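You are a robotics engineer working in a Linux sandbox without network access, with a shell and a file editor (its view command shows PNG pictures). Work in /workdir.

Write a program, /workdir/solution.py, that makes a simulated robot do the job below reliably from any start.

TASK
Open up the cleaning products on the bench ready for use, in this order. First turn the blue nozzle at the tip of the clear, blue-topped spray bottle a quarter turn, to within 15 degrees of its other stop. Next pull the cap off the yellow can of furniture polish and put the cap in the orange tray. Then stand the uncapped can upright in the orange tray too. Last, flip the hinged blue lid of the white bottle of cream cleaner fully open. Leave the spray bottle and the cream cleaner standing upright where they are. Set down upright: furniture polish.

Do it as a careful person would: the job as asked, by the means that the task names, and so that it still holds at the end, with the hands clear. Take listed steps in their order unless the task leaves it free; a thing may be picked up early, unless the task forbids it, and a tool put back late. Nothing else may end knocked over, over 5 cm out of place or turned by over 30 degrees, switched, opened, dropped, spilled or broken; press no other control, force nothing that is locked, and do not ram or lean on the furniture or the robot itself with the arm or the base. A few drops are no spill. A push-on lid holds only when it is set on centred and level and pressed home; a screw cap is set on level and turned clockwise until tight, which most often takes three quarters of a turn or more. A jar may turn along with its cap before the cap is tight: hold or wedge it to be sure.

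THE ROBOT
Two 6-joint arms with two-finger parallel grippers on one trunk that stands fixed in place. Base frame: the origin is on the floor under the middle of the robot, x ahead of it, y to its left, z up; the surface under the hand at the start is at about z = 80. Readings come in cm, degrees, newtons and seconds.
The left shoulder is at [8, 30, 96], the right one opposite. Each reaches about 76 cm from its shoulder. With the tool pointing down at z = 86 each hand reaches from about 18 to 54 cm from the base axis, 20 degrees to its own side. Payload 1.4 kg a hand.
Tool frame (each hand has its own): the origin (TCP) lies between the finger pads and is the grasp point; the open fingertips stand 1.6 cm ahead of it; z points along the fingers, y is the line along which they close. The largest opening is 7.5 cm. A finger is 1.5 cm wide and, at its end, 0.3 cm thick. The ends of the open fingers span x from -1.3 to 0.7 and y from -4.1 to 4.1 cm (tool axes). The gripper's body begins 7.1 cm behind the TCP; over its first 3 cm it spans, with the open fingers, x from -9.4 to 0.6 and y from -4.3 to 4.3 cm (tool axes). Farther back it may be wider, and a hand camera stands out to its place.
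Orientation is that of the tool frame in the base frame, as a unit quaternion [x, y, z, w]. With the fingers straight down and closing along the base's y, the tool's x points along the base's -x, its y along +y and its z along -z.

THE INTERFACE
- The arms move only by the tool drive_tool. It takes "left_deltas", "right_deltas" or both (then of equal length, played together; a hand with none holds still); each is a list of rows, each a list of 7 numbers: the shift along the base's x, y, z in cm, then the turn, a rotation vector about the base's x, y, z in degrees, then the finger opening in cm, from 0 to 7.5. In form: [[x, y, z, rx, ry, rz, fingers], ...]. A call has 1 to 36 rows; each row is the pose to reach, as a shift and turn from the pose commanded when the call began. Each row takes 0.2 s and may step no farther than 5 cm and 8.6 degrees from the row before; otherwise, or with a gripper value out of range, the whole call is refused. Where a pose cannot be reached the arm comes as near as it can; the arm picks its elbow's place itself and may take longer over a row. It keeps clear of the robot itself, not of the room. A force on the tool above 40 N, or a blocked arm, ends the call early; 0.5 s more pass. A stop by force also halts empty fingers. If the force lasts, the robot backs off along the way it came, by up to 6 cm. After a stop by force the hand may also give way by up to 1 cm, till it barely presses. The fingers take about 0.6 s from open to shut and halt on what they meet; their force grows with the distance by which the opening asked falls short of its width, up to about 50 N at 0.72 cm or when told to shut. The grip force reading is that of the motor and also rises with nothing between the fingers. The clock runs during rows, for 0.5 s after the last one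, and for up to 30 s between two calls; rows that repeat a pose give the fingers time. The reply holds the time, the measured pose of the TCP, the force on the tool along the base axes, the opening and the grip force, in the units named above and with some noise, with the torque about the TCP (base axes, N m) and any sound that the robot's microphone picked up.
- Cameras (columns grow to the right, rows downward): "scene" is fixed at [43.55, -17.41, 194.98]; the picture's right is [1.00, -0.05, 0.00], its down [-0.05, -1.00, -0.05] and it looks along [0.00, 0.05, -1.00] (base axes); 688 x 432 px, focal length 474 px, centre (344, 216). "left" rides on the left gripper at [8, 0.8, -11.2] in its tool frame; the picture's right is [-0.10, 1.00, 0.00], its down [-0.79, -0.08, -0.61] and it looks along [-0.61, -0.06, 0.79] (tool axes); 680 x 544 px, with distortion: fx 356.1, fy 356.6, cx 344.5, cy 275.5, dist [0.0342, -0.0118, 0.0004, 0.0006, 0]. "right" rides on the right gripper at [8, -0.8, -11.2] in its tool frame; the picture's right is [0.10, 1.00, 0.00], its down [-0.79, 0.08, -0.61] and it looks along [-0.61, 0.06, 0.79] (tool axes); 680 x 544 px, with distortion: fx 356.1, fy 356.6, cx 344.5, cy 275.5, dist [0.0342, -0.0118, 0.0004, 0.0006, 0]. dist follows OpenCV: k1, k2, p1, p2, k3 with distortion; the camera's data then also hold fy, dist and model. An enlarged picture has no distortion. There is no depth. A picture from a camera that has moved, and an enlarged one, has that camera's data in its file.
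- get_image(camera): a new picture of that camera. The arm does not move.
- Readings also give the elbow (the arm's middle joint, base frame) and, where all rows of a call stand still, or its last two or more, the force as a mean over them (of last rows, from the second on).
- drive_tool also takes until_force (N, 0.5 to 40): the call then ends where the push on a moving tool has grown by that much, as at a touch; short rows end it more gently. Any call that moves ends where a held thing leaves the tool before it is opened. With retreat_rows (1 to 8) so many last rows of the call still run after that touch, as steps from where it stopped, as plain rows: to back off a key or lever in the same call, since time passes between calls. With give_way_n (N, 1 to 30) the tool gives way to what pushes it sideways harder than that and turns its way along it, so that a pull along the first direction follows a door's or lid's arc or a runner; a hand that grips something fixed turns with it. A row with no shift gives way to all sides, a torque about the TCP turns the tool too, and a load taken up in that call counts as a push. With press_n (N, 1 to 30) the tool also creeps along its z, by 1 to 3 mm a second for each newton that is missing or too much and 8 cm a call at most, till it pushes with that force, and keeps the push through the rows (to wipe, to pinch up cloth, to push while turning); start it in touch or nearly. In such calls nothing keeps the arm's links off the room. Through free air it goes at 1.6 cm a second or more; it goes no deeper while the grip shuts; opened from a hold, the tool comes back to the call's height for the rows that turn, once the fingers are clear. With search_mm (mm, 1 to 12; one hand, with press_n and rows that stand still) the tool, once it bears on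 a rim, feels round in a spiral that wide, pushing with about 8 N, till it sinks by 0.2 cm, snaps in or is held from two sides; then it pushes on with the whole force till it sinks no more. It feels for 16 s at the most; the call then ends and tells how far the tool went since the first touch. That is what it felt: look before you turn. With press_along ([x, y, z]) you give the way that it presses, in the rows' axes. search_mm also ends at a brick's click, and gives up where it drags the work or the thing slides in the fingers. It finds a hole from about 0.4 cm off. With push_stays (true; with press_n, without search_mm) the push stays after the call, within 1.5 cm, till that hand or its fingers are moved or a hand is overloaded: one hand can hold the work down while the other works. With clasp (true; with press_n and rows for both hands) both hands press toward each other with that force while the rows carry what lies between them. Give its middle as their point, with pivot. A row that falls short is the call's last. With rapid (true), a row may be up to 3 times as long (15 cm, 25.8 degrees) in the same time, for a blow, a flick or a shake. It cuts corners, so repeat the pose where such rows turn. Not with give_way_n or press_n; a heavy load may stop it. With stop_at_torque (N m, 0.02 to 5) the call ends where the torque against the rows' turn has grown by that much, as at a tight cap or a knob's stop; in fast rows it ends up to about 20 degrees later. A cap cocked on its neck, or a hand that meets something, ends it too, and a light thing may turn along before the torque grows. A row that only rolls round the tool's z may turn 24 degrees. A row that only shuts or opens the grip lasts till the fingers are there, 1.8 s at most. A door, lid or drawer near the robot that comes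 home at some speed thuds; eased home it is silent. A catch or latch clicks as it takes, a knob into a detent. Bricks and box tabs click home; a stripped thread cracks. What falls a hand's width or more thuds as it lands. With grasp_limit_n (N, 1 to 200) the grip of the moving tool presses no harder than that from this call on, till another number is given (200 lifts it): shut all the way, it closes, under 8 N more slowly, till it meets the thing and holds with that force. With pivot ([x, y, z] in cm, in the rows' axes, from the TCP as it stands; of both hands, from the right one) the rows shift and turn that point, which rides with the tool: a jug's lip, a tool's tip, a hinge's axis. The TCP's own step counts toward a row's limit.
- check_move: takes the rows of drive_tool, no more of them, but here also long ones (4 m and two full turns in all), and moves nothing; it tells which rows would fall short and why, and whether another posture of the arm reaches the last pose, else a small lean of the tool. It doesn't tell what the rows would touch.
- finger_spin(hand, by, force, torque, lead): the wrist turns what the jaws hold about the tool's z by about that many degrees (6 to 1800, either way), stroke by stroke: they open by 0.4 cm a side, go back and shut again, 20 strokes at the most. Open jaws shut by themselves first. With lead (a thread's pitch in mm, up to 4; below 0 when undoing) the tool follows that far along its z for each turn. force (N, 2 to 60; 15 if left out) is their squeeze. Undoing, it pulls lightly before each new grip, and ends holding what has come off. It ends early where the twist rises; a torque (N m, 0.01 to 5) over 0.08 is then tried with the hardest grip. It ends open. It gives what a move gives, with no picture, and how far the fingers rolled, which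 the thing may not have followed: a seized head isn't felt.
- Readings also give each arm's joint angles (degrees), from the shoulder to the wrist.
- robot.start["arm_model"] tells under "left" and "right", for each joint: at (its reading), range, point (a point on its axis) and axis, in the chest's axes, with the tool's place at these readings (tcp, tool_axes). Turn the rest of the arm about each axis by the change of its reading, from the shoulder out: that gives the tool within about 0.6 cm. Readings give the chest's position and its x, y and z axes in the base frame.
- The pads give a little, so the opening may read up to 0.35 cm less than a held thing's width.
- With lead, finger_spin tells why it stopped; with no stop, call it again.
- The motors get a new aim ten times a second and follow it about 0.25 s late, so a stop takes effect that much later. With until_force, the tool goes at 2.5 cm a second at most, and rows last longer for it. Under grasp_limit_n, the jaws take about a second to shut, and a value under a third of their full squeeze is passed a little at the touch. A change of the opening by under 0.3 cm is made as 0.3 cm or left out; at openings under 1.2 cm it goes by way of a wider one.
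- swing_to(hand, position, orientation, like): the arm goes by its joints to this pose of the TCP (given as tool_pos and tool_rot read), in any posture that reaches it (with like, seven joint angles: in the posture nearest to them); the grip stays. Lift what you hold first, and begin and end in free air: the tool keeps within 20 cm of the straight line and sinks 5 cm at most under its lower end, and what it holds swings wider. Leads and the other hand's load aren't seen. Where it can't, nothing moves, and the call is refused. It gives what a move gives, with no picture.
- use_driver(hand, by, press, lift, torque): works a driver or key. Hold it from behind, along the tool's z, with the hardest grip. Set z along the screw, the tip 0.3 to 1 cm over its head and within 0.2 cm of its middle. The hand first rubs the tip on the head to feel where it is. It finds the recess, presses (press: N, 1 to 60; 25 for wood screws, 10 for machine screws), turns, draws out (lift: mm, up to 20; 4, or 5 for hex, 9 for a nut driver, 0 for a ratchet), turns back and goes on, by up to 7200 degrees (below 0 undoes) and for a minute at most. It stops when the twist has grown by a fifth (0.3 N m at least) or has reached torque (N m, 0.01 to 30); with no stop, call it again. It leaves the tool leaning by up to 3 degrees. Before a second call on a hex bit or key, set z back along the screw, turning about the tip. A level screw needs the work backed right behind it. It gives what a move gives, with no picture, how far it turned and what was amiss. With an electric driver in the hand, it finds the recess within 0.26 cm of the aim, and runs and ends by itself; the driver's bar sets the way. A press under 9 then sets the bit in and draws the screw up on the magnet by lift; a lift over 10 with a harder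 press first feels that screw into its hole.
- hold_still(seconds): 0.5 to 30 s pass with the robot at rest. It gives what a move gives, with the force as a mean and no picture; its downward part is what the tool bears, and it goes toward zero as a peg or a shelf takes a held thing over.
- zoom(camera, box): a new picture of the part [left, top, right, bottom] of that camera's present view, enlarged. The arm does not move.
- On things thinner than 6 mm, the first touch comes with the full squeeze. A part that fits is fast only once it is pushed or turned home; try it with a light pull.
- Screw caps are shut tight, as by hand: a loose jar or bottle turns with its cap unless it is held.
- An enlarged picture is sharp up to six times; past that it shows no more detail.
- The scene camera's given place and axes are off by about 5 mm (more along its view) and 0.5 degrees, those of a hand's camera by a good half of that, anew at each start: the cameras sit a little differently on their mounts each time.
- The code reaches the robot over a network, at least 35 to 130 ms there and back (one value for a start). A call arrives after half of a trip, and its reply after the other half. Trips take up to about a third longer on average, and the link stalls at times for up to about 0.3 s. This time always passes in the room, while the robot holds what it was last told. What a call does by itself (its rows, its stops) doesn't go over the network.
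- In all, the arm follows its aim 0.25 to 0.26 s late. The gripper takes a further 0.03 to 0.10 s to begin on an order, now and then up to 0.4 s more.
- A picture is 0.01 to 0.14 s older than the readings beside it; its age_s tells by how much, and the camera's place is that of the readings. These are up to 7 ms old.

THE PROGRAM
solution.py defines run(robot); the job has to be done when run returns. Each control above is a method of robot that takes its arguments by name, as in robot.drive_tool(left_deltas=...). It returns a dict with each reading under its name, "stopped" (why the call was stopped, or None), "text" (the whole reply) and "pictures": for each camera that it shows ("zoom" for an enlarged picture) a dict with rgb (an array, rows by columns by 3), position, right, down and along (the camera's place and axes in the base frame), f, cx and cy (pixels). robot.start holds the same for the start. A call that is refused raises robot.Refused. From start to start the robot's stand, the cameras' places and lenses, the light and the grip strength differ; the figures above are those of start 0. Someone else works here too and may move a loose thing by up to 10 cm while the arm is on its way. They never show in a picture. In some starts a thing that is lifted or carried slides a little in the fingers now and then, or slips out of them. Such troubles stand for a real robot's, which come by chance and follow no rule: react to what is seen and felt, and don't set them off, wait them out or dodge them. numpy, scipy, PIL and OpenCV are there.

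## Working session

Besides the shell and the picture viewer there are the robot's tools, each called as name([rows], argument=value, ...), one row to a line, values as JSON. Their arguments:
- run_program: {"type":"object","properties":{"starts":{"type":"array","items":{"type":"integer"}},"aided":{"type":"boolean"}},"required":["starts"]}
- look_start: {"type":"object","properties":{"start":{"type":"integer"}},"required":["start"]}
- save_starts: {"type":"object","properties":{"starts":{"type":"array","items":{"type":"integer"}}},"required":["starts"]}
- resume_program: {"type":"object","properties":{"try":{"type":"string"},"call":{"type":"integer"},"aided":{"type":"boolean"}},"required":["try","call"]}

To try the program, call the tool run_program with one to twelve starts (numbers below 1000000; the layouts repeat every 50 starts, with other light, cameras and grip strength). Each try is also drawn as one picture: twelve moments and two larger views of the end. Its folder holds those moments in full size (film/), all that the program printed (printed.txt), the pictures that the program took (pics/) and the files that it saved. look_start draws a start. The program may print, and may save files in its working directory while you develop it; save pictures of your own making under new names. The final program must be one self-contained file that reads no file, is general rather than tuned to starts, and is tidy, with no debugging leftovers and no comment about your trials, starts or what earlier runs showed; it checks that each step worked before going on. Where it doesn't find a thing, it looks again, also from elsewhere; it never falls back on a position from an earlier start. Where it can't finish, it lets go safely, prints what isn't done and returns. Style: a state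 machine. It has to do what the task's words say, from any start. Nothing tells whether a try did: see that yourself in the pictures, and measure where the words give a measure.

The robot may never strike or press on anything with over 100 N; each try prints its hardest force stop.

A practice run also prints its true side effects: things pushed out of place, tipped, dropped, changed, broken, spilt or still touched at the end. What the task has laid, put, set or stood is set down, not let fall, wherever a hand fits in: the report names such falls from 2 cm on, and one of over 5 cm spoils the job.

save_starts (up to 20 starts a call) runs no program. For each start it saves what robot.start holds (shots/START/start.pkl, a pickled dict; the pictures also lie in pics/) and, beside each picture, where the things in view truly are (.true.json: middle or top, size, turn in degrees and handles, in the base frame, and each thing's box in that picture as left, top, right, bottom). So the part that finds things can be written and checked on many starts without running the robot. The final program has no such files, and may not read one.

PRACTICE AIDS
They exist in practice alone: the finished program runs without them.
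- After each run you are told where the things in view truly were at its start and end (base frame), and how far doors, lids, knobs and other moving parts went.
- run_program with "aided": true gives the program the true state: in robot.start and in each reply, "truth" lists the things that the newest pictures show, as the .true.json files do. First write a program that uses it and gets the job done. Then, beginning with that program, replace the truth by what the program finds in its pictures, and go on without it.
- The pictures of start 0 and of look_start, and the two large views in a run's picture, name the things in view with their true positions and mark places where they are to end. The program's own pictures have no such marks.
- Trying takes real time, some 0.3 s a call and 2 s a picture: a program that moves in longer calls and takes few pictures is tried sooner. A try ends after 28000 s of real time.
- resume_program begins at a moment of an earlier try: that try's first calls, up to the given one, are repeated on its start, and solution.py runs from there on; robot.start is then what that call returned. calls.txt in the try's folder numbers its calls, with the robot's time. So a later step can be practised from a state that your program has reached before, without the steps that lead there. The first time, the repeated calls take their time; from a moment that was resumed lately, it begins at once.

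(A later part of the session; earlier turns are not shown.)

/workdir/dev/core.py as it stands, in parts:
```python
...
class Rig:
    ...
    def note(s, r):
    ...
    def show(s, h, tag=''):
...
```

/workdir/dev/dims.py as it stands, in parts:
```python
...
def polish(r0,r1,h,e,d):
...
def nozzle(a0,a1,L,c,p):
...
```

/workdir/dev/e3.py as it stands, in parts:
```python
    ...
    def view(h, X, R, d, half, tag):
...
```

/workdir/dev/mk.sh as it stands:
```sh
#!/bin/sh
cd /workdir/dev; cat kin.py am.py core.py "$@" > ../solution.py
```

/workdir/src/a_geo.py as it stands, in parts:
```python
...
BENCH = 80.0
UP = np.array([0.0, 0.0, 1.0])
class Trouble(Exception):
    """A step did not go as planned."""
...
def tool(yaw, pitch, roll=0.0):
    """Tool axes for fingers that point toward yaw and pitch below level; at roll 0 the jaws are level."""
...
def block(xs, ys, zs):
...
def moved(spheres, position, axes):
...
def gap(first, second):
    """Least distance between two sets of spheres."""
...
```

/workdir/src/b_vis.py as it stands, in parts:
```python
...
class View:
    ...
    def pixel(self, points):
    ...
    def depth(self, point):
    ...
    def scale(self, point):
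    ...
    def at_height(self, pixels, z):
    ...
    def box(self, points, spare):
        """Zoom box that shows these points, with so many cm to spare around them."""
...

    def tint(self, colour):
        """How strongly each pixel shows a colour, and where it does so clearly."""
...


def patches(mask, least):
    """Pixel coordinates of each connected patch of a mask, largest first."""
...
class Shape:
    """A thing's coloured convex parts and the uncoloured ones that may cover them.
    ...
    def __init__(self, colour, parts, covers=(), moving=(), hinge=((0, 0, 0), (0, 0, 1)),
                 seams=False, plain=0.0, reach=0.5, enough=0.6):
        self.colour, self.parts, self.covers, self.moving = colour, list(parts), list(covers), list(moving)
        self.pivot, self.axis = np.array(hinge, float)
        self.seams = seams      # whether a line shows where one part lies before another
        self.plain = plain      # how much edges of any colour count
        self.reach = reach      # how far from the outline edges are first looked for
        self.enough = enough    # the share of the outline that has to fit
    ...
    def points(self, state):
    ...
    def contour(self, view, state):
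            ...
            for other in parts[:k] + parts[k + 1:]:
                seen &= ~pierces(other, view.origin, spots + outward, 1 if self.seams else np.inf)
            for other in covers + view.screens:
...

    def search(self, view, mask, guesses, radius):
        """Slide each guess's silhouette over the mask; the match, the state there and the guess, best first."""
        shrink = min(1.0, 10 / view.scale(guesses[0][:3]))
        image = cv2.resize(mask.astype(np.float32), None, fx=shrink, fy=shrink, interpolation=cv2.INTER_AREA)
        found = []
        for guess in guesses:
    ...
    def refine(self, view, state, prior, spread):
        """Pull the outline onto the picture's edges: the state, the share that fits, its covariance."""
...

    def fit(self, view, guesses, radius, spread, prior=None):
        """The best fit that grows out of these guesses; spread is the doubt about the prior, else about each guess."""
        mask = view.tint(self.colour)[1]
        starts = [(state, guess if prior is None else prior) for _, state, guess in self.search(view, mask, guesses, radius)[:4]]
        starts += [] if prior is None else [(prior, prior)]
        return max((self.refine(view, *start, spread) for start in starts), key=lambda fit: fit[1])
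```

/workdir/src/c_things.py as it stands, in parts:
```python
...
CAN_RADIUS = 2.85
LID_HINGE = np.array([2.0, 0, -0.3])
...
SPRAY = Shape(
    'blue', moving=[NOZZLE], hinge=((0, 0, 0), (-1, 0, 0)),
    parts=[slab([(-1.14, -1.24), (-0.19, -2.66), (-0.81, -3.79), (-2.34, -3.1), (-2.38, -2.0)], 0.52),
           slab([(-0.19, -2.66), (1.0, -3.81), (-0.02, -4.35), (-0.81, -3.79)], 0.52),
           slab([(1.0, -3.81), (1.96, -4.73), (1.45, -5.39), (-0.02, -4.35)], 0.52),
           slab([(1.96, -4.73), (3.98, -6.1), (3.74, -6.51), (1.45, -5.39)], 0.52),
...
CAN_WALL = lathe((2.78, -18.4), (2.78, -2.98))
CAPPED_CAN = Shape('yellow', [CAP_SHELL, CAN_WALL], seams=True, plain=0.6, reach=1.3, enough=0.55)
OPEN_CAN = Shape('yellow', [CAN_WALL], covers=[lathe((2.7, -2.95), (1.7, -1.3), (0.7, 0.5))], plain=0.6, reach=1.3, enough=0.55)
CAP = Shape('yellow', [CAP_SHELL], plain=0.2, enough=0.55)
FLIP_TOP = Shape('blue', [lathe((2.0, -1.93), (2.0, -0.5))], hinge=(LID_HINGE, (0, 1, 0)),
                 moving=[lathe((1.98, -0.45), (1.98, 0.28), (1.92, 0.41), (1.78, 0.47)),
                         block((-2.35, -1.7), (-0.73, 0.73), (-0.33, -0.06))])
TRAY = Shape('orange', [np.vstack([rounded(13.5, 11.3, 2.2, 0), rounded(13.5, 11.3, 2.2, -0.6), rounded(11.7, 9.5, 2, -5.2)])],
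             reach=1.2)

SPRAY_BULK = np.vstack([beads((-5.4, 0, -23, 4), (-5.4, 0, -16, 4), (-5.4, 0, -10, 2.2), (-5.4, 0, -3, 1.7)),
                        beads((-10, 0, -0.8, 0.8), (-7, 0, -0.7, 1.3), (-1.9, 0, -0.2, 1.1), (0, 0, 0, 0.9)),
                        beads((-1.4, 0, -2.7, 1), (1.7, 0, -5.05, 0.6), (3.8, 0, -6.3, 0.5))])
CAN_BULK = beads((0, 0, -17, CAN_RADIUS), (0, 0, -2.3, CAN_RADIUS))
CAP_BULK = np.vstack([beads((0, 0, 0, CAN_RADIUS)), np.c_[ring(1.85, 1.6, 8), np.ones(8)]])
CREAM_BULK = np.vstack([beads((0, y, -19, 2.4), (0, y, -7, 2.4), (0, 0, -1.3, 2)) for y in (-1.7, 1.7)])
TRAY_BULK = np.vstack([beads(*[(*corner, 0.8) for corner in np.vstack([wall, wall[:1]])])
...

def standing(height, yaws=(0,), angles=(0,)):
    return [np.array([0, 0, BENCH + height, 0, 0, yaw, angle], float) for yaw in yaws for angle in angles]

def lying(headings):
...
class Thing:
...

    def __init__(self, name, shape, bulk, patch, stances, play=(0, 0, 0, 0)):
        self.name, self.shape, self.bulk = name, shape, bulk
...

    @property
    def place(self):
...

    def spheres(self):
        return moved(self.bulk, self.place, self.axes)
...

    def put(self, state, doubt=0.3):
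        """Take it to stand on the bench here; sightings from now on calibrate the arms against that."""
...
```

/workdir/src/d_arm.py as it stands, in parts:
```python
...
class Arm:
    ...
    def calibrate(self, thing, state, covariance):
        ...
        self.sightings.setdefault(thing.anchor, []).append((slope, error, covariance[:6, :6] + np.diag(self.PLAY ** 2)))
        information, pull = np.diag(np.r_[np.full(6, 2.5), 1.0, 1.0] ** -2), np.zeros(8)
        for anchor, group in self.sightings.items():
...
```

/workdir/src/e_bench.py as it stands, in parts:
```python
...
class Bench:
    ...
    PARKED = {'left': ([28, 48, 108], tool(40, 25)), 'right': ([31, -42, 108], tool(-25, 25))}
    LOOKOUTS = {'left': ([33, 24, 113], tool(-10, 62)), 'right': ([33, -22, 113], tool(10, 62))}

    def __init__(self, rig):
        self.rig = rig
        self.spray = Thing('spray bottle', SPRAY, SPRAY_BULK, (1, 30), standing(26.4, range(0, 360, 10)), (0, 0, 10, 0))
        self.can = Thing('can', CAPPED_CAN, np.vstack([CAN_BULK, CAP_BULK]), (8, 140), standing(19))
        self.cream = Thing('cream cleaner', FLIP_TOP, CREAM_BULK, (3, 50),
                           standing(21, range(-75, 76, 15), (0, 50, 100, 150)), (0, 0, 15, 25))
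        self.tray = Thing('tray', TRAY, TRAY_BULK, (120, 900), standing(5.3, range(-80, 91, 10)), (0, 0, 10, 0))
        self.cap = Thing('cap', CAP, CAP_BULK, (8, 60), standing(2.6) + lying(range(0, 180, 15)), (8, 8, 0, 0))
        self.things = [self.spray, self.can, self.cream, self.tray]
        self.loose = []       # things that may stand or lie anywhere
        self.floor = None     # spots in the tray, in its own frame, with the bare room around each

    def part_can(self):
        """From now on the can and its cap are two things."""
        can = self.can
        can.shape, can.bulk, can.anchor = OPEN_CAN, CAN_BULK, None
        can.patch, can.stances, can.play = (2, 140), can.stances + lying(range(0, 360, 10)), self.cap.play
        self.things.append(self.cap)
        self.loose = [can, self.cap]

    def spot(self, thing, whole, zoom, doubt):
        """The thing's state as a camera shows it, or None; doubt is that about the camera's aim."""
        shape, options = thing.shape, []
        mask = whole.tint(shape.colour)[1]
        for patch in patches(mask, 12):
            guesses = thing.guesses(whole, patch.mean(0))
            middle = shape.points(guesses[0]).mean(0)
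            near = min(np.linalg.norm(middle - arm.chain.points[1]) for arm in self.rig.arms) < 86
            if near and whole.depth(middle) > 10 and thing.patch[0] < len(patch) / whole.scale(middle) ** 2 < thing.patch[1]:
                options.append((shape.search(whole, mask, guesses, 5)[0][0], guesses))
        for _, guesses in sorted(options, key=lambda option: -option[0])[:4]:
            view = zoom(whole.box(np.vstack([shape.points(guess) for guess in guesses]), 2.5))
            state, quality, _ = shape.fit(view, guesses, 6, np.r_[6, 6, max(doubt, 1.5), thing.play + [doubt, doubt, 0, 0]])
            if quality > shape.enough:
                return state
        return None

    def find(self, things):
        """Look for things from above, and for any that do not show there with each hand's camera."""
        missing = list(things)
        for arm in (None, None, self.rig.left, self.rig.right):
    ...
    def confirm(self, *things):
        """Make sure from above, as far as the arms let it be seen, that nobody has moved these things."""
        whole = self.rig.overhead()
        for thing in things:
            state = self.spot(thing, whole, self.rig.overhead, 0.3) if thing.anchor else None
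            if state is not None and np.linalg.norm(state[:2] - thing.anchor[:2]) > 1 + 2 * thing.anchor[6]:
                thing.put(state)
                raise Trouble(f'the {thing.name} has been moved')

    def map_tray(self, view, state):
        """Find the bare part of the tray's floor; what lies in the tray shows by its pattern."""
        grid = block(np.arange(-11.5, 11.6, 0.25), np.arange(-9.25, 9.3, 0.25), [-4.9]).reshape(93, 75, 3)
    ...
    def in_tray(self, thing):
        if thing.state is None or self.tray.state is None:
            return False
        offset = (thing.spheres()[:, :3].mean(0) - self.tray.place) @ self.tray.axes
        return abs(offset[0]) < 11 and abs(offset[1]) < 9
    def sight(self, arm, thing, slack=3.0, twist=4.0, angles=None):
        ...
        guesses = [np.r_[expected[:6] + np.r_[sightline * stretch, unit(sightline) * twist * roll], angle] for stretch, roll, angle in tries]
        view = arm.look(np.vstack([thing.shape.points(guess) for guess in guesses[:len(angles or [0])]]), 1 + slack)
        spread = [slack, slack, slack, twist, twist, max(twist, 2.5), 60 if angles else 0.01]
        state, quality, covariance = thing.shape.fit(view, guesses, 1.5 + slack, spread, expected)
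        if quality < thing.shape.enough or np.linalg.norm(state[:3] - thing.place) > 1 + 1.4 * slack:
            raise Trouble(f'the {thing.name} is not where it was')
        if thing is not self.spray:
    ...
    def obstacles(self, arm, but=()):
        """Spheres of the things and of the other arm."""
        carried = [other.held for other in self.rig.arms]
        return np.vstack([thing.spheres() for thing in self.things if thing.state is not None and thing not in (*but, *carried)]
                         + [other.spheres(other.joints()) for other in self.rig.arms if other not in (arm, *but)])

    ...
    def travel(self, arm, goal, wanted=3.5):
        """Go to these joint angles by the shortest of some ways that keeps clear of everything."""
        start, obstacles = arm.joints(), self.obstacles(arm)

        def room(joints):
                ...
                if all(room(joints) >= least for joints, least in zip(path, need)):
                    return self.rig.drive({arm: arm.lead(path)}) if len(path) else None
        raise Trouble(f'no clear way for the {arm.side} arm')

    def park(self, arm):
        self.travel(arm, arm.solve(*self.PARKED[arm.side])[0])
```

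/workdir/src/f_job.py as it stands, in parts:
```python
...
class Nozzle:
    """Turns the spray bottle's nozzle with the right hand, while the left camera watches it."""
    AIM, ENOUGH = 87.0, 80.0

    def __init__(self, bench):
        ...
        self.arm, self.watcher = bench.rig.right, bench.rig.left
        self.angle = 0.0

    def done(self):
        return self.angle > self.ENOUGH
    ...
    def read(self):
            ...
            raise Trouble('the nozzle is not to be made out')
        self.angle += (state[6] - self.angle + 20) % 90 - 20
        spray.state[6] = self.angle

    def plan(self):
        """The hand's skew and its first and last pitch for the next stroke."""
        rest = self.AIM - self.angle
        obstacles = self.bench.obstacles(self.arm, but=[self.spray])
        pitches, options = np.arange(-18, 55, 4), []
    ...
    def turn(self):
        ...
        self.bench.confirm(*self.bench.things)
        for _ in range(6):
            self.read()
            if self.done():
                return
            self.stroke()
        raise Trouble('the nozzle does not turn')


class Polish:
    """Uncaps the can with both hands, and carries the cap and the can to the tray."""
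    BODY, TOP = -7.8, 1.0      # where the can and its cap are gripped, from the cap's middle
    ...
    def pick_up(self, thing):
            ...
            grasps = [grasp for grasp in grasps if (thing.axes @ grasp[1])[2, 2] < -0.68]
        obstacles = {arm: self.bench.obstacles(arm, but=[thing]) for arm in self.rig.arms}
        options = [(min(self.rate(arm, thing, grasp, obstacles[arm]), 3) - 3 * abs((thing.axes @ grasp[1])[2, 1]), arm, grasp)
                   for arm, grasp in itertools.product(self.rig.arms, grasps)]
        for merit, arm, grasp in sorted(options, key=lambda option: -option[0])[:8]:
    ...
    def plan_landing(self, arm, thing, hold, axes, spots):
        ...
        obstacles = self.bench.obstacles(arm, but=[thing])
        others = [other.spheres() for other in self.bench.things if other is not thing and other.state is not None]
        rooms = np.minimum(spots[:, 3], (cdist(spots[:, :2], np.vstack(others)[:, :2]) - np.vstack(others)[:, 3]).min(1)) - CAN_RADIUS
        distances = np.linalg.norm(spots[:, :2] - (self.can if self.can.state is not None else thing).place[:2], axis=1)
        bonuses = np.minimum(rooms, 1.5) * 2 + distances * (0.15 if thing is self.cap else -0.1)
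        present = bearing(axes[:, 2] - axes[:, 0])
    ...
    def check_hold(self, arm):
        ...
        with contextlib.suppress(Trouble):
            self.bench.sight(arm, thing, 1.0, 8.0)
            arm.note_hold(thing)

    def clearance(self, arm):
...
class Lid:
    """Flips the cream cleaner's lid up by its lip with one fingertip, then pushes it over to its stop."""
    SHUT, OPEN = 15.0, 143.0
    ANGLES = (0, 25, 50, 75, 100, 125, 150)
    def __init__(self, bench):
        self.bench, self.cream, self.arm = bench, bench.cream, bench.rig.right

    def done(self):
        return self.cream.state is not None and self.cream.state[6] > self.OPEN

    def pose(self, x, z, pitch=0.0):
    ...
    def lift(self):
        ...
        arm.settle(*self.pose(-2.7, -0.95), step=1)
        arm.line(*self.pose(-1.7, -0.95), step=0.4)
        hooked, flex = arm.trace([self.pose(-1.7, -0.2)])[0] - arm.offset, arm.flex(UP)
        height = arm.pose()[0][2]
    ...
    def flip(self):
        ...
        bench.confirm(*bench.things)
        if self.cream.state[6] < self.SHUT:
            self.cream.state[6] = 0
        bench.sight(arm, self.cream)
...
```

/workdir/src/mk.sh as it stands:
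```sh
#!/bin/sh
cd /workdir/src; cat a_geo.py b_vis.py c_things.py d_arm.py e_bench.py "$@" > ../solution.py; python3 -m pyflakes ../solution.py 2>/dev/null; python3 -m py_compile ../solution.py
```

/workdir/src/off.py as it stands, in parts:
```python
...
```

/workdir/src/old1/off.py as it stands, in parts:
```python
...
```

View /workdir/pics/s.png

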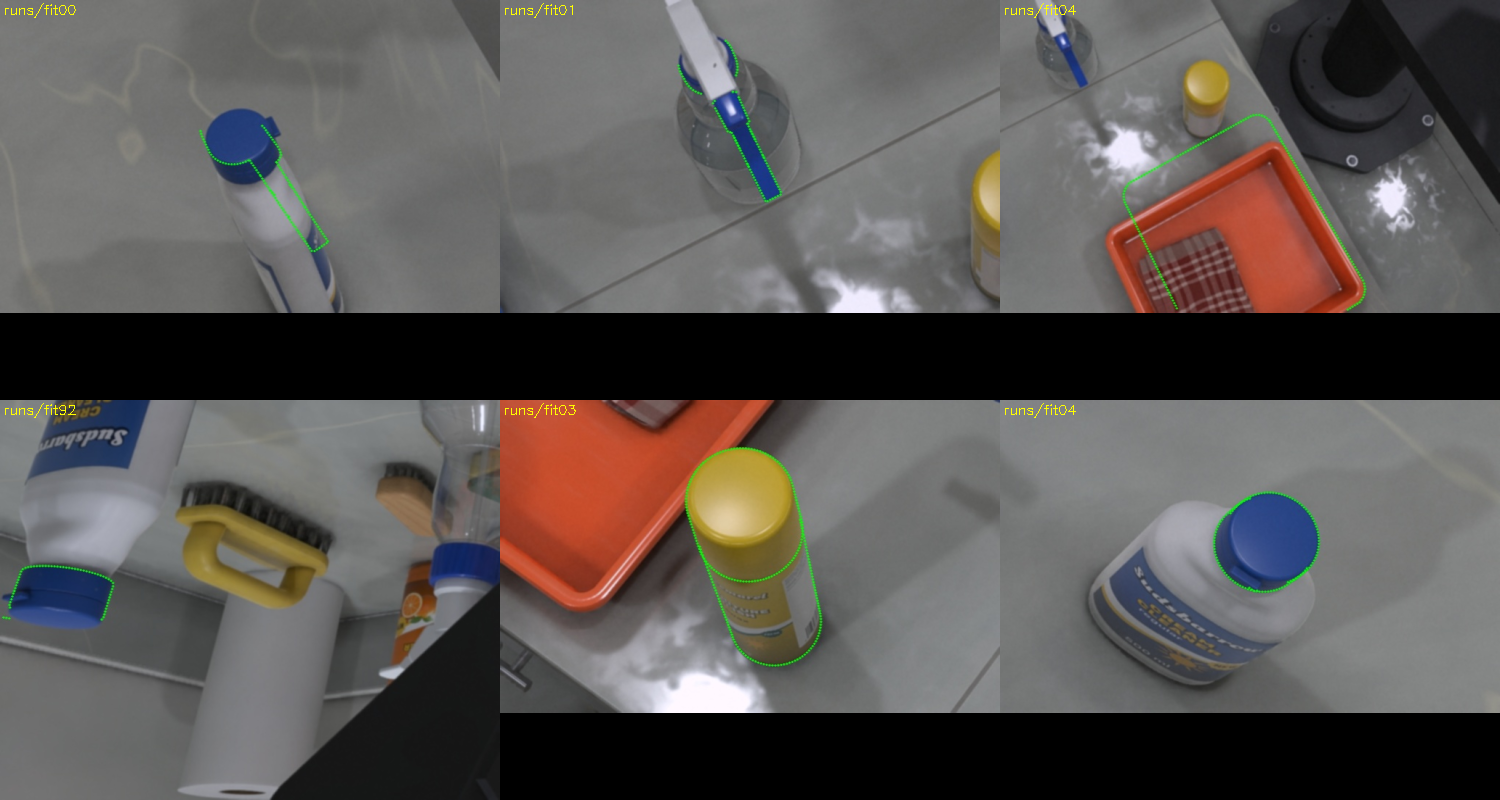

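```bash
cd /workdir/src; python3 - <<'E'
def sub(f,a,b,n=1):
    s=open(f).read(); assert a in s,(f,a); open(f,'w').write(s.replace(a,b))
sub('b_vis.py','''    def fit(self, view, guesses, radius, spread, prior=None):
        """The best fit that grows out of these guesses; spread is the doubt about the prior, else about each guess."""
        mask = view.tint(self.colour)[1]
        starts = [(state, guess if prior is None else prior) for _, state, guess in self.search(view, mask, guesses, radius)[:4]]
        starts += [] if prior is None else [(prior, prior)]
''','''    def fit(self, view, guesses, radius, spread, prior=None):
        """The best fit that grows out of these guesses; spread is the doubt about the prior, else about each guess."""
        found = self.search(view, guesses, radius)
        if prior is None:
            starts = [(state, guess) for _, state, guess in found[:14]]
        else:
            starts = [(state, prior) for _, state, _ in found[:4]] + [(prior, prior)]
''')
sub('b_vis.py','''    def search(self, view, mask, guesses, radius):
        """Slide each guess's silhouette over the mask; the match, the state there and the guess, best first."""
        shrink = min(1.0, 10 / view.scale(guesses[0][:3]))
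        image = cv2.resize(mask.astype(np.float32), None, fx=shrink, fy=shrink, interpolation=cv2.INTER_AREA)
''','''    def search(self, view, guesses, radius):
        """Slide each guess's silhouette over its colour; the match, the state there and the guess, best first."""
        shrink = min(1.0, 10 / view.scale(guesses[0][:3]))
        mask = view.tint(self.colour)[1].astype(np.float32)
        image = cv2.resize(mask, None, fx=shrink, fy=shrink, interpolation=cv2.INTER_AREA)
''')
sub('b_vis.py','''    def tint(self, colour):''','''    def shows(self, points):
        """The share of the box around these points that lies in the picture."""
        pixels = self.pixel(points)
        return np.prod(np.ptp(np.clip(pixels, 0, self.size), axis=0) / np.ptp(pixels, axis=0))

    def tint(self, colour):''')
E
cat > t8.py <<'E'
exec(open('refit.py').read().split("if __name__")[0])
import time,glob
Fs=[]
for r in ['026_start1']+[f'027_start{n}' for n in (2,3,4,9,27)]:
    F=load(r); Fs+= [f for f in F if f['name']=='FLIP_TOP' and f['view']['camera']=='scene' and f['out'][1]>.6][:3:2]; del F
for seams,plain in ((False,0),(True,0),(True,.5),(True,2)):
  print(seams,plain); FLIP_TOP.seams=seams; FLIP_TOP.plain=plain
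  for j,f in enumerate(Fs):
    s=f['out'][0]; t=time.time()
    r=[]
    for y in range(-60,61,10):
        g=np.r_[s[:2],101,0,0,y,0]; st=FLIP_TOP.search(f['v'],[g],6)[0][1]
        o=FLIP_TOP.refine(f['v'],st,g,[6,6,1.5,.3,.3,10,.01]); r.append((round(o[1],2),round(o[0][5])))
    r.sort(reverse=True); far=[x for x in r if abs(x[1])>12]
    print('  ',r[0],far[:1],end='\n' if j%4==3 else '')
E
python3 t8.py
```

```text
False 0
   (np.float64(0.94), -1) [(np.float64(0.93), -22)]   (np.float64(0.94), -1) [(np.float64(0.93), -22)]   (np.float64(0.91), 2) [(np.float64(0.8), -20)]   (np.float64(0.91), 0) [(np.float64(0.79), -19)]
   (np.float64(0.96), -2) [(np.float64(0.87), -19)]   (np.float64(0.95), -2) [(np.float64(0.87), -20)]   (np.float64(0.94), 3) [(np.float64(0.89), -61)]   (np.float64(0.94), 3) [(np.float64(0.88), -61)]
   (np.float64(0.95), 8) [(np.float64(0.95), -20)]   (np.float64(0.96), -20) [(np.float64(0.96), -20)]   (np.float64(0.93), -1) [(np.float64(0.85), -19)]   (np.float64(0.92), 1) [(np.float64(0.85), -19)]
True 0
   (np.float64(0.77), -1) [(np.float64(0.71), -19)]   (np.float64(0.77), -1) [(np.float64(0.71), 17)]   (np.float64(0.79), 0) [(np.float64(0.7), -20)]   (np.float64(0.79), 0) [(np.float64(0.7), -19)]
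   (np.float64(0.73), -2) [(np.float64(0.65), -29)]   (np.float64(0.72), -2) [(np.float64(0.68), -19)]   (np.float64(0.72), 3) [(np.float64(0.69), -29)]   (np.float64(0.72), -2) [(np.float64(0.68), -28)]
   (np.float64(0.76), -1) [(np.float64(0.74), 29)]   (np.float64(0.77), -1) [(np.float64(0.74), 28)]   (np.float64(0.79), 1) [(np.float64(0.74), -19)]   (np.float64(0.8), 1) [(np.float64(0.73), -16)]
True 0.5
   (np.float64(0.76), -1) [(np.float64(0.71), -19)]   (np.float64(0.76), -1) [(np.float64(0.7), -19)]   (np.float64(0.8), 2) [(np.float64(0.72), -20)]   (np.float64(0.8), 1) [(np.float64(0.72), -20)]
   (np.float64(0.74), -2) [(np.float64(0.69), -19)]   (np.float64(0.74), -2) [(np.float64(0.69), -20)]   (np.float64(0.7), 2) [(np.float64(0.66), -28)]   (np.float64(0.7), 2) [(np.float64(0.66), -28)]
   (np.float64(0.75), -1) [(np.float64(0.74), 30)]   (np.float64(0.75), 30) [(np.float64(0.75), 30)]   (np.float64(0.8), 1) [(np.float64(0.74), 21)]   (np.float64(0.8), -1) [(np.float64(0.74), 21)]
True 2
   (np.float64(0.75), 0) [(np.float64(0.7), 19)]   (np.float64(0.75), 0) [(np.float64(0.7), 20)]   (np.float64(0.79), 0) [(np.float64(0.72), -21)]   (np.float64(0.79), 2) [(np.float64(0.73), -21)]
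   (np.float64(0.74), -1) [(np.float64(0.68), -19)]   (np.float64(0.74), -1) [(np.float64(0.68), -19)]   (np.float64(0.7), 2) [(np.float64(0.65), -20)]   (np.float64(0.7), 2) [(np.float64(0.64), 19)]
   (np.float64(0.74), 30) [(np.float64(0.74), 30)]   (np.float64(0.74), 30) [(np.float64(0.74), 30)]   (np.float64(0.8), 1) [(np.float64(0.74), 20)]   (np.float64(0.8), 1) [(np.float64(0.74), 20)]
```

```bash
cd /workdir/src; python3 - <<'E'
def sub(f,a,b,n=1):
    s=open(f).read(); assert a in s,(f,a); open(f,'w').write(s.replace(a,b))
sub('b_vis.py','seams=False, plain','seams=(), plain')
sub('b_vis.py','# whether a line shows where one part lies before another','# the parts whose outline also shows where they lie before another')
sub('b_vis.py','1 if self.seams else np.inf','1 if k in self.seams else np.inf')
sub('c_things.py','seams=True','seams=(0, 1)')
E
cat > t8.py <<'E'
exec(open('refit.py').read().split("if __name__")[0])
import time,glob
Fs=[];Hs=[]
for r in ['026_start1']+[f'027_start{n}' for n in (2,3,4,9,27)]:
    F=load(r); Fs+= [f for f in F if f['name']=='FLIP_TOP' and f['view']['camera']=='scene' and f['out'][1]>.6][:3:2]
    if r[-1] in '23': Hs+=[f for f in F if f['name']=='FLIP_TOP' and f['view']['camera']=='right']
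    del F
for seams,plain in (((1,),0),((1,),.3)):
  print(seams,plain); FLIP_TOP.seams=seams; FLIP_TOP.plain=plain
  for j,f in enumerate(Fs):
    s=f['out'][0]; t=time.time()
    r=[]
    for y in range(-60,61,10):
        g=np.r_[s[:2],101,0,0,y,0]; st=FLIP_TOP.search(f['v'],[g],6)[0][1]
        o=FLIP_TOP.refine(f['v'],st,g,[6,6,1.5,.3,.3,10,.01]); r.append((float(round(o[1],2)),round(o[0][5])))
    r.sort(reverse=True); far=[x for x in r if abs(x[1])>12]
    print('  ',r[0],far[:1],end='\n' if j%4==3 else '')
  print(time.time()-t)
FLIP_TOP.plain=0
for f in Hs:
    o=FLIP_TOP.fit(f['v'],f['guesses'],f['radius'],f['spread'],f['prior']); print('%.2f %.2f'%(f['out'][1],o[1]),(o[0]-f['out'][0]).round(2))
E
python3 t8.py
```

```text
(1,) 0
   (0.91, -1) [(0.85, 29)]   (0.91, -1) [(0.85, 29)]   (0.91, 0) [(0.78, -20)]   (0.91, 0) [(0.78, -19)]
   (0.93, -2) [(0.85, -18)]   (0.92, -2) [(0.83, -20)]   (0.94, 3) [(0.85, -29)]   (0.93, 3) [(0.85, -28)]
   (0.9, 0) [(0.87, 28)]   (0.91, -1) [(0.88, 28)]   (0.93, -1) [(0.85, -19)]   (0.92, 1) [(0.85, -19)]
0.7570445537567139
(1,) 0.3
   (0.92, -1) [(0.86, 18)]   (0.92, -1) [(0.86, 17)]   (0.93, 2) [(0.8, 19)]   (0.93, 2) [(0.8, 19)]
   (0.94, -2) [(0.84, 20)]   (0.94, -2) [(0.84, 20)]   (0.94, 2) [(0.83, 19)]   (0.94, 2) [(0.82, 19)]
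   (0.9, -1) [(0.89, 29)]   (0.89, 29) [(0.89, 29)]   (0.94, 1) [(0.86, 20)]   (0.94, -1) [(0.85, 21)]
0.7194116115570068
0.97 0.91 [-0.03 -0.01  0.   -0.01  0.09  0.11  0.  ]
0.97 0.91 [ 0.   -0.    0.   -0.02  0.01 -0.36  0.  ]
0.99 0.93 [-0.01 -0.    0.   -0.01  0.05 -4.56  0.  ]
0.74 0.73 [-0.   -0.    0.   -0.01  0.01  0.7   0.04]
0.76 0.76 [-0.   -0.    0.    0.    0.01  1.49 -0.01]
0.99 0.92 [-0.01 -0.    0.   -0.    0.05  0.15  0.  ]
0.96 0.89 [-0.02 -0.    0.   -0.    0.06 -2.86  0.  ]
0.99 0.90 [-0.   -0.    0.    0.    0.02 -3.92  0.  ]
0.81 0.80 [ 0.    0.   -0.   -0.01 -0.    3.05  0.  ]
0.77 0.77 [ 0.    0.   -0.   -0.   -0.01  2.88  0.  ]
```

```bash
cd /workdir/src; cat > ed.py <<'E'
def sub(f,a,b):
    s=open(f).read(); assert a in s,(f,a); open(f,'w').write(s.replace(a,b))
def between(f,a,b,new):
    s=open(f).read(); i=s.index(a); j=s.index(b,i); open(f,'w').write(s[:i]+new+s[j:])
E
python3 - <<'E'
exec(open('ed.py').read())
sub('b_vis.py','plain=0.0, reach=0.5, enough=0.6):','plain=0.0, habit=0.0, reach=0.5, enough=0.6):')
sub('b_vis.py',"        self.reach = reach ","        self.habit = habit      # how much a degree of yaw counts against a fit, where little shows which way it faces\n        self.reach = reach ")
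sub('b_vis.py',"for start in starts), key=lambda fit: fit[1])","for start in starts),\n                   key=lambda fit: fit[1] - self.habit * abs(fit[0][5]))")
sub('c_things.py',"hinge=(LID_HINGE, (0, 1, 0)),","hinge=(LID_HINGE, (0, 1, 0)), seams=(1,), habit=0.001,")
sub('c_things.py',"plain=0.2, enough=0.55)","plain=0.2)")
sub('c_things.py',"\nSPRAY_BULK =","""TRAY_WALLS = [np.vstack([block((side * 12.2, side * 13.6), (-11.3, 11.3), [0.4]), block([side * 11.5], (-9.5, 9.5), [-5])])
              for side in (-1, 1)]
TRAY_WALLS += [np.vstack([block((-13.5, 13.5), (side * 10, side * 11.4), [0.4]), block((-11.7, 11.7), [side * 9.3], [-5])])
               for side in (-1, 1)]

SPRAY_BULK =""")
sub('c_things.py','''def standing(height, yaws=(0,), angles=(0,)):
    return [np.array([0, 0, BENCH + height, 0, 0, yaw, angle], float) for yaw in yaws for angle in angles]''','''def standing(height, yaws=(0,)):
    return [np.array([0, 0, BENCH + height, 0, 0, yaw, 0], float) for yaw in yaws]''')
between('c_things.py','    def __init__(self, name, shape','    @property','''    def __init__(self, name, shape, bulk, patch, stances, lean=0.01, yaw=0.01):
        self.name, self.shape, self.bulk = name, shape, bulk
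        self.patch = patch                       # least and greatest area of its colour in a picture, in cm2
        self.stances = stances                   # states worth trying when looking for it, a standing one first
        self.play = [lean, lean, yaw, 0.01]      # how far its four angles may be from the nearest of those
        self.height = stances[0][2] - BENCH      # of its origin, when it stands
        self.state = self.anchor = None
        self.lost = True

''')
between('c_things.py','    def spheres(self):','    def put(','''    def spheres(self, state=None):
        state = self.state if state is None else state
        return moved(self.bulk, state[:3], Shape.axes(state))

    def guesses(self, view, pixel):
        """A state for each stance, with the middle of its colour at this pixel."""
        stances = [np.r_[stance[:6], 0 if self.state is None else self.state[6]] for stance in self.stances]
        middles = [self.shape.points(stance).mean(0) for stance in stances]
        return [stance + np.r_[view.at_height(pixel, middle[2]) - middle, np.zeros(4)]
                for stance, middle in zip(stances, middles)]

''')
sub('d_arm.py','np.r_[np.full(6, 2.5), 1.0, 1.0] ** -2','np.r_[np.full(6, 2.5), 1.3, 1.3] ** -2')
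between('e_bench.py','    def __init__(self, rig):','    def map_tray(','''    def __init__(self, rig):
        self.rig = rig
        self.spray = Thing('spray bottle', SPRAY, SPRAY_BULK, (1, 30), standing(26.4, range(0, 360, 10)), yaw=10)
        self.can = Thing('can', CAPPED_CAN, np.vstack([CAN_BULK, CAP_BULK]), (8, 140), standing(19))
        self.cream = Thing('cream cleaner', FLIP_TOP, CREAM_BULK, (3, 50), standing(21, range(-60, 61, 10)), yaw=10)
        self.tray = Thing('tray', TRAY, TRAY_BULK, (120, 900), standing(5.3, range(-75, 91, 15)), yaw=12)
        self.cap = Thing('cap', CAP, CAP_BULK, (8, 60), standing(2.6) + lying(range(0, 180, 15)), lean=8)
        self.things = [self.spray, self.can, self.cream, self.tray]
        self.loose = []       # things that may stand or lie anywhere
        self.floor = None     # spots in the tray, in its own frame, with the bare room around each

    def part_can(self):
        """From now on the can and its cap are two things."""
        can, cap = self.can, self.cap
        can.shape, can.bulk, can.anchor = OPEN_CAN, CAN_BULK, None
        can.patch, can.stances, can.play = (2, 140), can.stances + lying(range(0, 360, 10)), cap.play
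        cap.state, cap.lost = can.state.copy(), False
        self.things.append(cap)
        self.loose = [can, cap]

    def resting(self, but=()):
        """The things that have been seen and are in neither hand."""
        carried = [arm.held for arm in self.rig.arms]
        return [thing for thing in self.things if thing.state is not None and thing not in (*but, *carried)]

    def screened(self, view, thing):
        """The view, told of the tray's walls if they may hide part of the thing."""
        if thing in self.loose and self.tray.state is not None:
            view.screens = view.screens + [wall @ self.tray.axes.T + self.tray.place for wall in TRAY_WALLS]
        return view

    def leads(self, thing, whole):
        """Lists of guesses at a thing's state: where it last was, then one for each likely patch of its colour."""
        shape, options = thing.shape, []
        for patch in patches(whole.tint(shape.colour)[1], 12):
            guesses = thing.guesses(whole, patch.mean(0))
            middle = shape.points(guesses[0]).mean(0)
            near = min(np.linalg.norm(middle - arm.chain.points[1]) for arm in self.rig.arms) < 86
            near &= thing.state is None or np.linalg.norm((middle - thing.place)[:2]) < 40
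            if near and whole.depth(middle) > 10 and thing.patch[0] < len(patch) / whole.scale(middle) ** 2 < thing.patch[1]:
                options.append((shape.search(whole, guesses, 5)[0][0], guesses))
        known = thing.state is not None and whole.shows(shape.points(thing.state)) > 0.5
        return [[thing.state]] * int(known) + [guesses for _, guesses in sorted(options, key=lambda option: -option[0])[:4]]

    def spot(self, thing, whole, zoom, doubt):
        """The thing's state as a camera shows it, or None; doubt is that about the camera's aim."""
        shape, spread = thing.shape, np.r_[6, 6, max(doubt, 1.5), np.add(thing.play, [doubt, doubt, 0, 0])]
        for guesses in self.leads(thing, whole):
            view = self.screened(zoom(whole.box(np.vstack([shape.points(guess) for guess in guesses]), 2.5)), thing)
            state, quality, _ = shape.fit(view, guesses, 6, spread)
            if quality > shape.enough and view.shows(shape.points(state)) > 0.55 and all(
                    gap(thing.spheres(state), other.spheres()) > -2.5 for other in self.resting(but=[thing])):
                return state
        return None

    def scan(self, things, arm=None):
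        """Look for things from above, or with an arm's camera; returns those that do not show."""
        zoom, doubt = (arm.zoom, 2.5) if arm else (self.rig.overhead, 0.3)
        whole, unseen = zoom(), []
        for thing in things:
            state = self.spot(thing, whole, zoom, doubt)
            if state is None:
                unseen.append(thing)
                continue
            thing.state, thing.lost = state, False
            if thing not in self.loose:
                thing.put(state, doubt)
            if thing is self.tray and self.floor is None:
                self.map_tray(zoom(whole.box(TRAY.points(state), 1)), state)
        return unseen

    def seek(self, things):
        """Look for things once more from above, then with each hand's camera."""
        things = things and self.scan(things)
        for arm in self.rig.arms:
            if things:
                self.travel(arm, arm.solve(*self.LOOKOUTS[arm.side])[0])
                things = self.scan(things, arm)
                self.park(arm)

    def confirm(self):
        """Make sure from above, as far as the arms let it be seen, that nobody has moved anything."""
        whole = self.rig.overhead()
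        before = {thing: (thing.place, 1 + 2 * (thing.anchor[6] if thing.anchor else 1)) for thing in self.resting()}
        matches = {thing: thing.shape.search(whole, [thing.state], 5)[0] for thing in before}
        self.scan([thing for thing, (match, state, _) in matches.items()
                   if match < 0.3 or np.linalg.norm((state[:3] - thing.place)[:2]) > before[thing][1]])
        for thing, (place, leeway) in before.items():
            if np.linalg.norm((thing.place - place)[:2]) > leeway:
                raise Trouble(f'the {thing.name} has been moved')

''')
sub('e_bench.py',"""        view = arm.look(np.vstack([thing.shape.points(guess) for guess in guesses[:len(angles or [0])]]), 1 + slack)
""","""        view = arm.look(np.vstack([thing.shape.points(guess) for guess in guesses[:len(angles or [0])]]), 1 + slack)
        view = self.screened(view, thing)
""")
sub('e_bench.py',"""        if quality < thing.shape.enough or np.linalg.norm(state[:3] - thing.place) > 1 + 1.4 * slack:
""","""        thing.lost = quality < thing.shape.enough or np.linalg.norm(state[:3] - thing.place) > 1 + 1.4 * slack
        if thing.lost:
""")
between('e_bench.py',"        carried = [other.held for other in self.rig.arms]\n        return np.vstack([thing.spheres()","                         + [other","        return np.vstack([thing.spheres() for thing in self.resting(but)]\n")
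sub('e_bench.py',"""        start, obstacles = arm.joints(), self.obstacles(arm)
""","""        if np.abs(goal - arm.joints()).max() < 2:
            return
        self.confirm()
        start, obstacles = arm.joints(), self.obstacles(arm)
""")
sub('e_bench.py',"""                    return self.rig.drive({arm: arm.lead(path)}) if len(path) else None
""","""                    self.rig.drive({arm: arm.lead(path)})
                    self.confirm()
                    return
""")
s=open('f_job.py').read()
import re
s=re.sub(r' *(self\.)?bench\.confirm\(.*\)\n','',s); open('f_job.py','w').write(s)
sub('f_job.py',"    AIM, ENOUGH = 87.0, 80.0","    AIM, GOOD, ENOUGH = 88.0, 82.0, 79.0")
sub('f_job.py',"        self.angle = 0.0\n","        self.angle = 0.0\n        self.slip = 0.0      # by how much the nozzle lagged behind the last stroke\n")
sub('f_job.py',"rest = self.AIM - self.angle\n","rest = self.AIM - self.angle + self.slip\n")
sub('f_job.py',"""        self.angle += (state[6] - self.angle + 20) % 90 - 20
""","""        self.angle += (state[6] - self.angle + 20) % 90 - 20
        self.slip = np.clip(spray.state[6] - self.angle, 0, 8)
""")
sub('f_job.py',"""        for _ in range(6):
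            self.read()
            if self.done():
                return
            self.stroke()
        raise Trouble('the nozzle does not turn')
""","""        self.read()
        for _ in range(5):
            if self.angle > self.GOOD:
                break
            self.stroke()
            self.read()
        if not self.done():
            raise Trouble('the nozzle does not turn')
""")
sub('f_job.py',"""        obstacles = {arm: self.bench.obstacles(arm, but=[thing]) for arm in self.rig.arms}
""","""        obstacles = {arm: self.bench.obstacles(arm, but=[thing]) for arm in self.rig.arms if not arm.held}
""")
sub('f_job.py',"itertools.product(self.rig.arms, grasps)","itertools.product(obstacles, grasps)")
sub('f_job.py',"""        others = [other.spheres() for other in self.bench.things if other is not thing and other.state is not None]
        rooms = np.minimum(spots[:, 3], (cdist(spots[:, :2], np.vstack(others)[:, :2]) - np.vstack(others)[:, 3]).min(1)) - CAN_RADIUS
        distances = np.linalg.norm(spots[:, :2] - (self.can if self.can.state is not None else thing).place[:2], axis=1)
""","""        others = np.vstack([other.spheres() for other in self.bench.resting(but=[thing])])
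        rooms = np.minimum(spots[:, 3], (cdist(spots[:, :2], others[:, :2]) - others[:, 3]).min(1)) - CAN_RADIUS
        distances = np.linalg.norm(spots[:, :2] - self.can.place[:2], axis=1)
""")
sub('f_job.py',"""        self.bench.sight(arm, thing, 1.0, 8.0)
        self.bench.park(arm)
""","""        self.bench.sight(arm, thing, 1.0, 8.0)
""")
sub('f_job.py',"    SHUT, OPEN = 15.0, 143.0","    SHUT, GOOD, ENOUGH = 15.0, 148.5, 144.0")
sub('f_job.py',"self.cream.state[6] > self.OPEN\n","self.cream.state[6] > self.ENOUGH\n")
sub('f_job.py',"bench, bench.cream, bench.rig.right\n","bench, bench.cream, bench.rig.right\n        self.touched = False\n")
sub('f_job.py',"""        arm.line(*self.pose(-1.7, -0.95), step=0.4)
""","""        self.touched = True
        arm.line(*self.pose(-1.7, -0.95), step=0.4)
""")
s=open('f_job.py').read(); i=s.index("        if self.cream.state[6] < self.SHUT:\n            self.cream.state[6] = 0")
open('f_job.py','w').write(s[:i]+"""        bench.sight(arm, self.cream, angles=self.ANGLES if self.touched else None)
        if self.cream.state[6] < self.SHUT:
            self.lift()
        angle = self.look()
        for end in (165, 172, 179):
            if not self.SHUT < angle < self.GOOD:
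                break
            self.push(min(angle - 12, 70), end)
            angle = self.look()
        if not self.done():
            raise Trouble(f'the lid stands at {angle:.0f} degrees')
""")
E
cat > g_main.py <<'E'


# ---------------------------------------------------------------- the state machine

class State(enum.Enum):
    PREPARE = 'clear the view'
    SURVEY = 'look the bench over'
    NOZZLE = "turn the spray bottle's nozzle"
    UNCAP = 'pull the cap off the can'
    STOW_CAP = 'put the cap in the tray'
    STOW_CAN = 'stand the can upright in the tray'
    LID = "flip the cream cleaner's lid open"
    RECOVER = 'let go and draw back'
    UNLOAD = 'empty the hands'
    END = 'end'


class Job:
    """Each state has a method that returns the next state.

    Every step is followed by SURVEY, which checks what is done and picks the first step that is not.
    Trouble in any state leads to RECOVER.
    """
    TRIES = 5

    def __init__(self, robot):
        self.rig = Rig(robot)
        self.bench = Bench(self.rig)
        self.nozzle, self.polish, self.lid = Nozzle(self.bench), Polish(self.bench), Lid(self.bench)
        self.visits = collections.Counter()

    def undone(self):
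        """The steps that are left, in their order, each with the things that it needs."""
        bench = self.bench
        steps = [(State.NOZZLE, self.nozzle.done(), [bench.spray]),
                 (State.UNCAP, bool(bench.loose), [bench.can, bench.tray]),
                 (State.STOW_CAP, bench.in_tray(bench.cap), [bench.cap, bench.tray]),
                 (State.STOW_CAN, bench.in_tray(bench.can) and bench.can.lean < 12, [bench.can, bench.tray]),
                 (State.LID, self.lid.done(), [bench.cream])]
        return {state: things for state, done, things in steps if not done}

    def prepare(self):
        for arm, side in zip(self.rig.arms, (1, -1)):
            arm.line(np.array([28.0, 33 * side, 102]), tool(0, 65), 3)
            self.bench.park(arm)
            print('align', arm.align_camera(), arm.mount.round(2))
        return State.SURVEY

    def survey(self):
        bench, loads = self.bench, [arm.held for arm in self.rig.arms if arm.held]
        for arm in self.rig.arms:
            if not arm.held:
                bench.park(arm)
        unseen = bench.scan([thing for thing in bench.things if thing not in loads])
        if not loads:
            bench.seek([thing for thing in unseen if thing.lost or thing not in bench.loose])
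        state, needed = next(iter(self.undone().items()), (State.END, []))
        lost = [thing for thing in needed if thing.lost and thing not in loads]
        if loads and (lost or self.visits[state] >= 3):
            return State.UNLOAD
        for thing in lost:
            print(f'The {thing.name} is not to be found.')
        return State.END if lost or self.visits[state] >= self.TRIES else state

    def turn_nozzle(self):
        self.nozzle.turn()
        return State.SURVEY

    def uncap(self):
        self.polish.uncap()
        return State.SURVEY

    def stow_cap(self):
        self.polish.stow(self.bench.cap)
        return State.SURVEY

    def stow_can(self):
        self.polish.stow(self.bench.can)
        return State.SURVEY

    def flip_lid(self):
        self.lid.flip()
        return State.SURVEY

    def recover(self):
        for arm in self.rig.arms:
            if arm.held and not arm.grips():
                thing, arm.held = arm.held, None
                thing.state, thing.lost = thing.stances[0] + np.r_[arm.pose()[0][:2], np.zeros(5)], True
            if not arm.held:
                self.let_go(arm)
        return State.SURVEY

    def unload(self):
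        for arm in self.rig.arms:
            if arm.held:
                self.polish.put_back(arm)
                self.bench.park(arm)
        return State.SURVEY

    def let_go(self, arm):
        """Stop pushing, free the fingers and back them away from whatever they are near."""
        if gap(arm.spheres(arm.joints()), self.bench.obstacles(arm)) > 3:
            return
        arm.exert(np.zeros(3), 3)
        width = arm.reading('gripper_width')
        if arm.opening == 0 and width > 0.5:
            arm.grip(min(width + 2, WIDE_OPEN), rows=5)
        position, axes = arm.pose()
        with contextlib.suppress(Trouble):
            arm.line(position - 8 * axes[:, 2] + 0.5 * UP, step=1)

    def run(self):
        actions = {State.PREPARE: self.prepare, State.SURVEY: self.survey, State.NOZZLE: self.turn_nozzle,
                   State.UNCAP: self.uncap, State.STOW_CAP: self.stow_cap, State.STOW_CAN: self.stow_can,
                   State.LID: self.flip_lid, State.RECOVER: self.recover, State.UNLOAD: self.unload}
        state = State.PREPARE
        while state is not State.END:
            self.visits[state] += 1
            print('STATE', state.name); tr()
            try:
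                state = actions[state]()
            except (Trouble, self.rig.robot.Refused) as trouble:
                print(f'Could not {state.value}: {trouble}.')
                state = State.RECOVER if self.visits[State.RECOVER] < 3 * self.TRIES else State.END
        for state in self.undone():
            print(f'Not done: {state.value}.')


def run(robot):
    Job(robot).run()
E
python3 - <<'E'
exec(open('/workdir/src/ed.py').read())
import os; os.chdir('/workdir/src')
sub('e_bench.py',"""        if thing.state is None or self.tray.state is None:
            return False
""","""        if thing not in self.loose or thing not in self.resting() or thing.lost:
            return False
""")
sub('e_bench.py',"""        whole = self.rig.overhead()
        before = {thing: (thing.place, 1 + 2 * (thing.anchor[6] if thing.anchor else 1)) for thing in self.resting()}
        matches = {thing: thing.shape.search(whole, [thing.state], 5)[0] for thing in before}
        self.scan([thing for thing, (match, state, _) in matches.items()
                   if match < 0.3 or np.linalg.norm((state[:3] - thing.place)[:2]) > before[thing][1]])
        for thing, (place, leeway) in before.items():
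            if np.linalg.norm((thing.place - place)[:2]) > leeway:
                raise Trouble(f'the {thing.name} has been moved')
""","""        whole, shifted = self.rig.overhead(), []
        for thing in self.resting():
            leeway = 1 + 2 * (thing.anchor[6] if thing.anchor else 1)
            match, state, _ = thing.shape.search(whole, [thing.state], 5)[0]
            if match < 0.3 or np.linalg.norm((state - thing.state)[:2]) > leeway:
                state = self.spot(thing, whole, self.rig.overhead, 0.3)
            if state is not None and np.linalg.norm((state - thing.state)[:2]) > leeway:
                self.note(thing, state, 0.3)
                shifted.append(thing.name)
        if shifted:
            raise Trouble(f'the {" and the ".join(shifted)} moved')
""")
sub('e_bench.py',"""            thing.state, thing.lost = state, False
            if thing not in self.loose:
                thing.put(state, doubt)
""","""            self.note(thing, state, doubt)
""")
sub('e_bench.py',"""    def scan(self""","""    def note(self, thing, state, doubt):
        thing.state, thing.lost = state, False
        if thing not in self.loose:
            thing.put(state, doubt)

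    def scan(self""")
E
cat > t9.py <<'E'
exec(open('/workdir/src/off.py').read())
rig,b=world(0,0)
for side,y in (('left',24),('right',-22)):
  arm=getattr(rig,side)
  for x,z,p in ((33,113,62),(33,113,75),(36,110,80),(38,112,75),(36,108,80)):
    j,m=arm.solve(np.array([x,y,z]),tool(-15*np.sign(y),p)); print(side,x,z,p,round(m,1),round(gap(arm.spheres(j),b.obstacles(arm)),1))
E
python3 t9.py; ./mk.sh f_job.py g_main.py z_dev.py
```

```text
left 33 113 62 6.0 23.3
left 33 113 75 -2.3 22.8
left 36 110 80 -1.7 20.3
left 38 112 75 -2.6 20.1
left 36 108 80 -3.3 19.5
right 33 113 62 6.1 23.3
right 33 113 75 -2.4 22.7
right 36 110 80 -2.0 18.6
right 38 112 75 -3.0 18.9
right 36 108 80 -3.6 17.8
```

```bash
cd /workdir/src; cat > t9.py <<'E'
exec(open('/workdir/src/off.py').read())
rig,b=world(0,0); arm=rig.left; print(arm.chain.low,arm.chain.high)
lens=arm.camera(); P=block(np.arange(34,72,3),np.arange(-15,50,4),[80,95]); res=[]
for x,y,z,yaw,p,roll in itertools.product((24,30,36),(20,30,40),(112,118,124),(-40,-20,0,20,40),(20,35,50,60),(0,-60,-100,60,100)):
    pose=np.array([x,y,z],float),tool(yaw,p,roll); j,m=arm.solve(*pose)
    if m<5: continue
    S=arm.spheres(j); low=(S[:,2]-S[:,3])[S[:,0]+S[:,3]>30]
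    if len(low) and low.min()<110: continue
    o=pose[0]+pose[1]@[8,.8,-11.2]; A=np.array([[-.1,1,0],[-.79,-.08,-.61],[-.61,-.06,.79]])@pose[1].T
    L=(P-o)@A.T; u=344+356*L[:,0]/L[:,2]; v=275+356*L[:,1]/L[:,2]
    vis=(L[:,2]>0)&(u>10)&(u<670)&(v>10)&(v<534)&~((v>240)&(abs(u-344)<(v-240)*.8+130))
    res.append((vis.mean().round(2),x,y,z,yaw,p,roll,round(m),o.round()))
for r in sorted(res,key=lambda r:-r[0])[:8]: print(r)
E
python3 t9.py
```

```text
[-148.  -88.   22.  -88.    2. -118.] [173. 118. 175.  88. 178. 118.]
(np.float64(0.86), 24, 20, 112, 0, 50, 0, 9, array([ 11.,  21., 115.]))
(np.float64(0.85), 24, 30, 112, -20, 50, 0, 9, array([ 12.,  35., 115.]))
(np.float64(0.83), 24, 30, 112, 0, 50, 0, 13, array([ 11.,  31., 115.]))
(np.float64(0.83), 30, 40, 112, -20, 50, 0, 7, array([ 18.,  45., 115.]))
(np.float64(0.79), 30, 30, 112, -20, 50, 0, 16, array([ 18.,  35., 115.]))
(np.float64(0.78), 30, 20, 112, 0, 60, 0, 7, array([ 17.,  21., 118.]))
(np.float64(0.77), 30, 30, 112, -20, 60, 0, 7, array([ 19.,  35., 118.]))
(np.float64(0.76), 24, 20, 112, -20, 50, 0, 15, array([ 12.,  25., 115.]))
```

```bash
cd /workdir/src; python3 - <<'E'
exec(open('ed.py').read())
sub('e_bench.py',"{'left': ([33, 24, 113], tool(-10, 62)), 'right': ([33, -22, 113], tool(10, 62))}","{'left': ([26, 24, 112], tool(-8, 54)), 'right': ([26, -24, 112], tool(8, 54))}")
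E
./mk.sh f_job.py g_main.py z_dev.py
```

```text
(no output)
```

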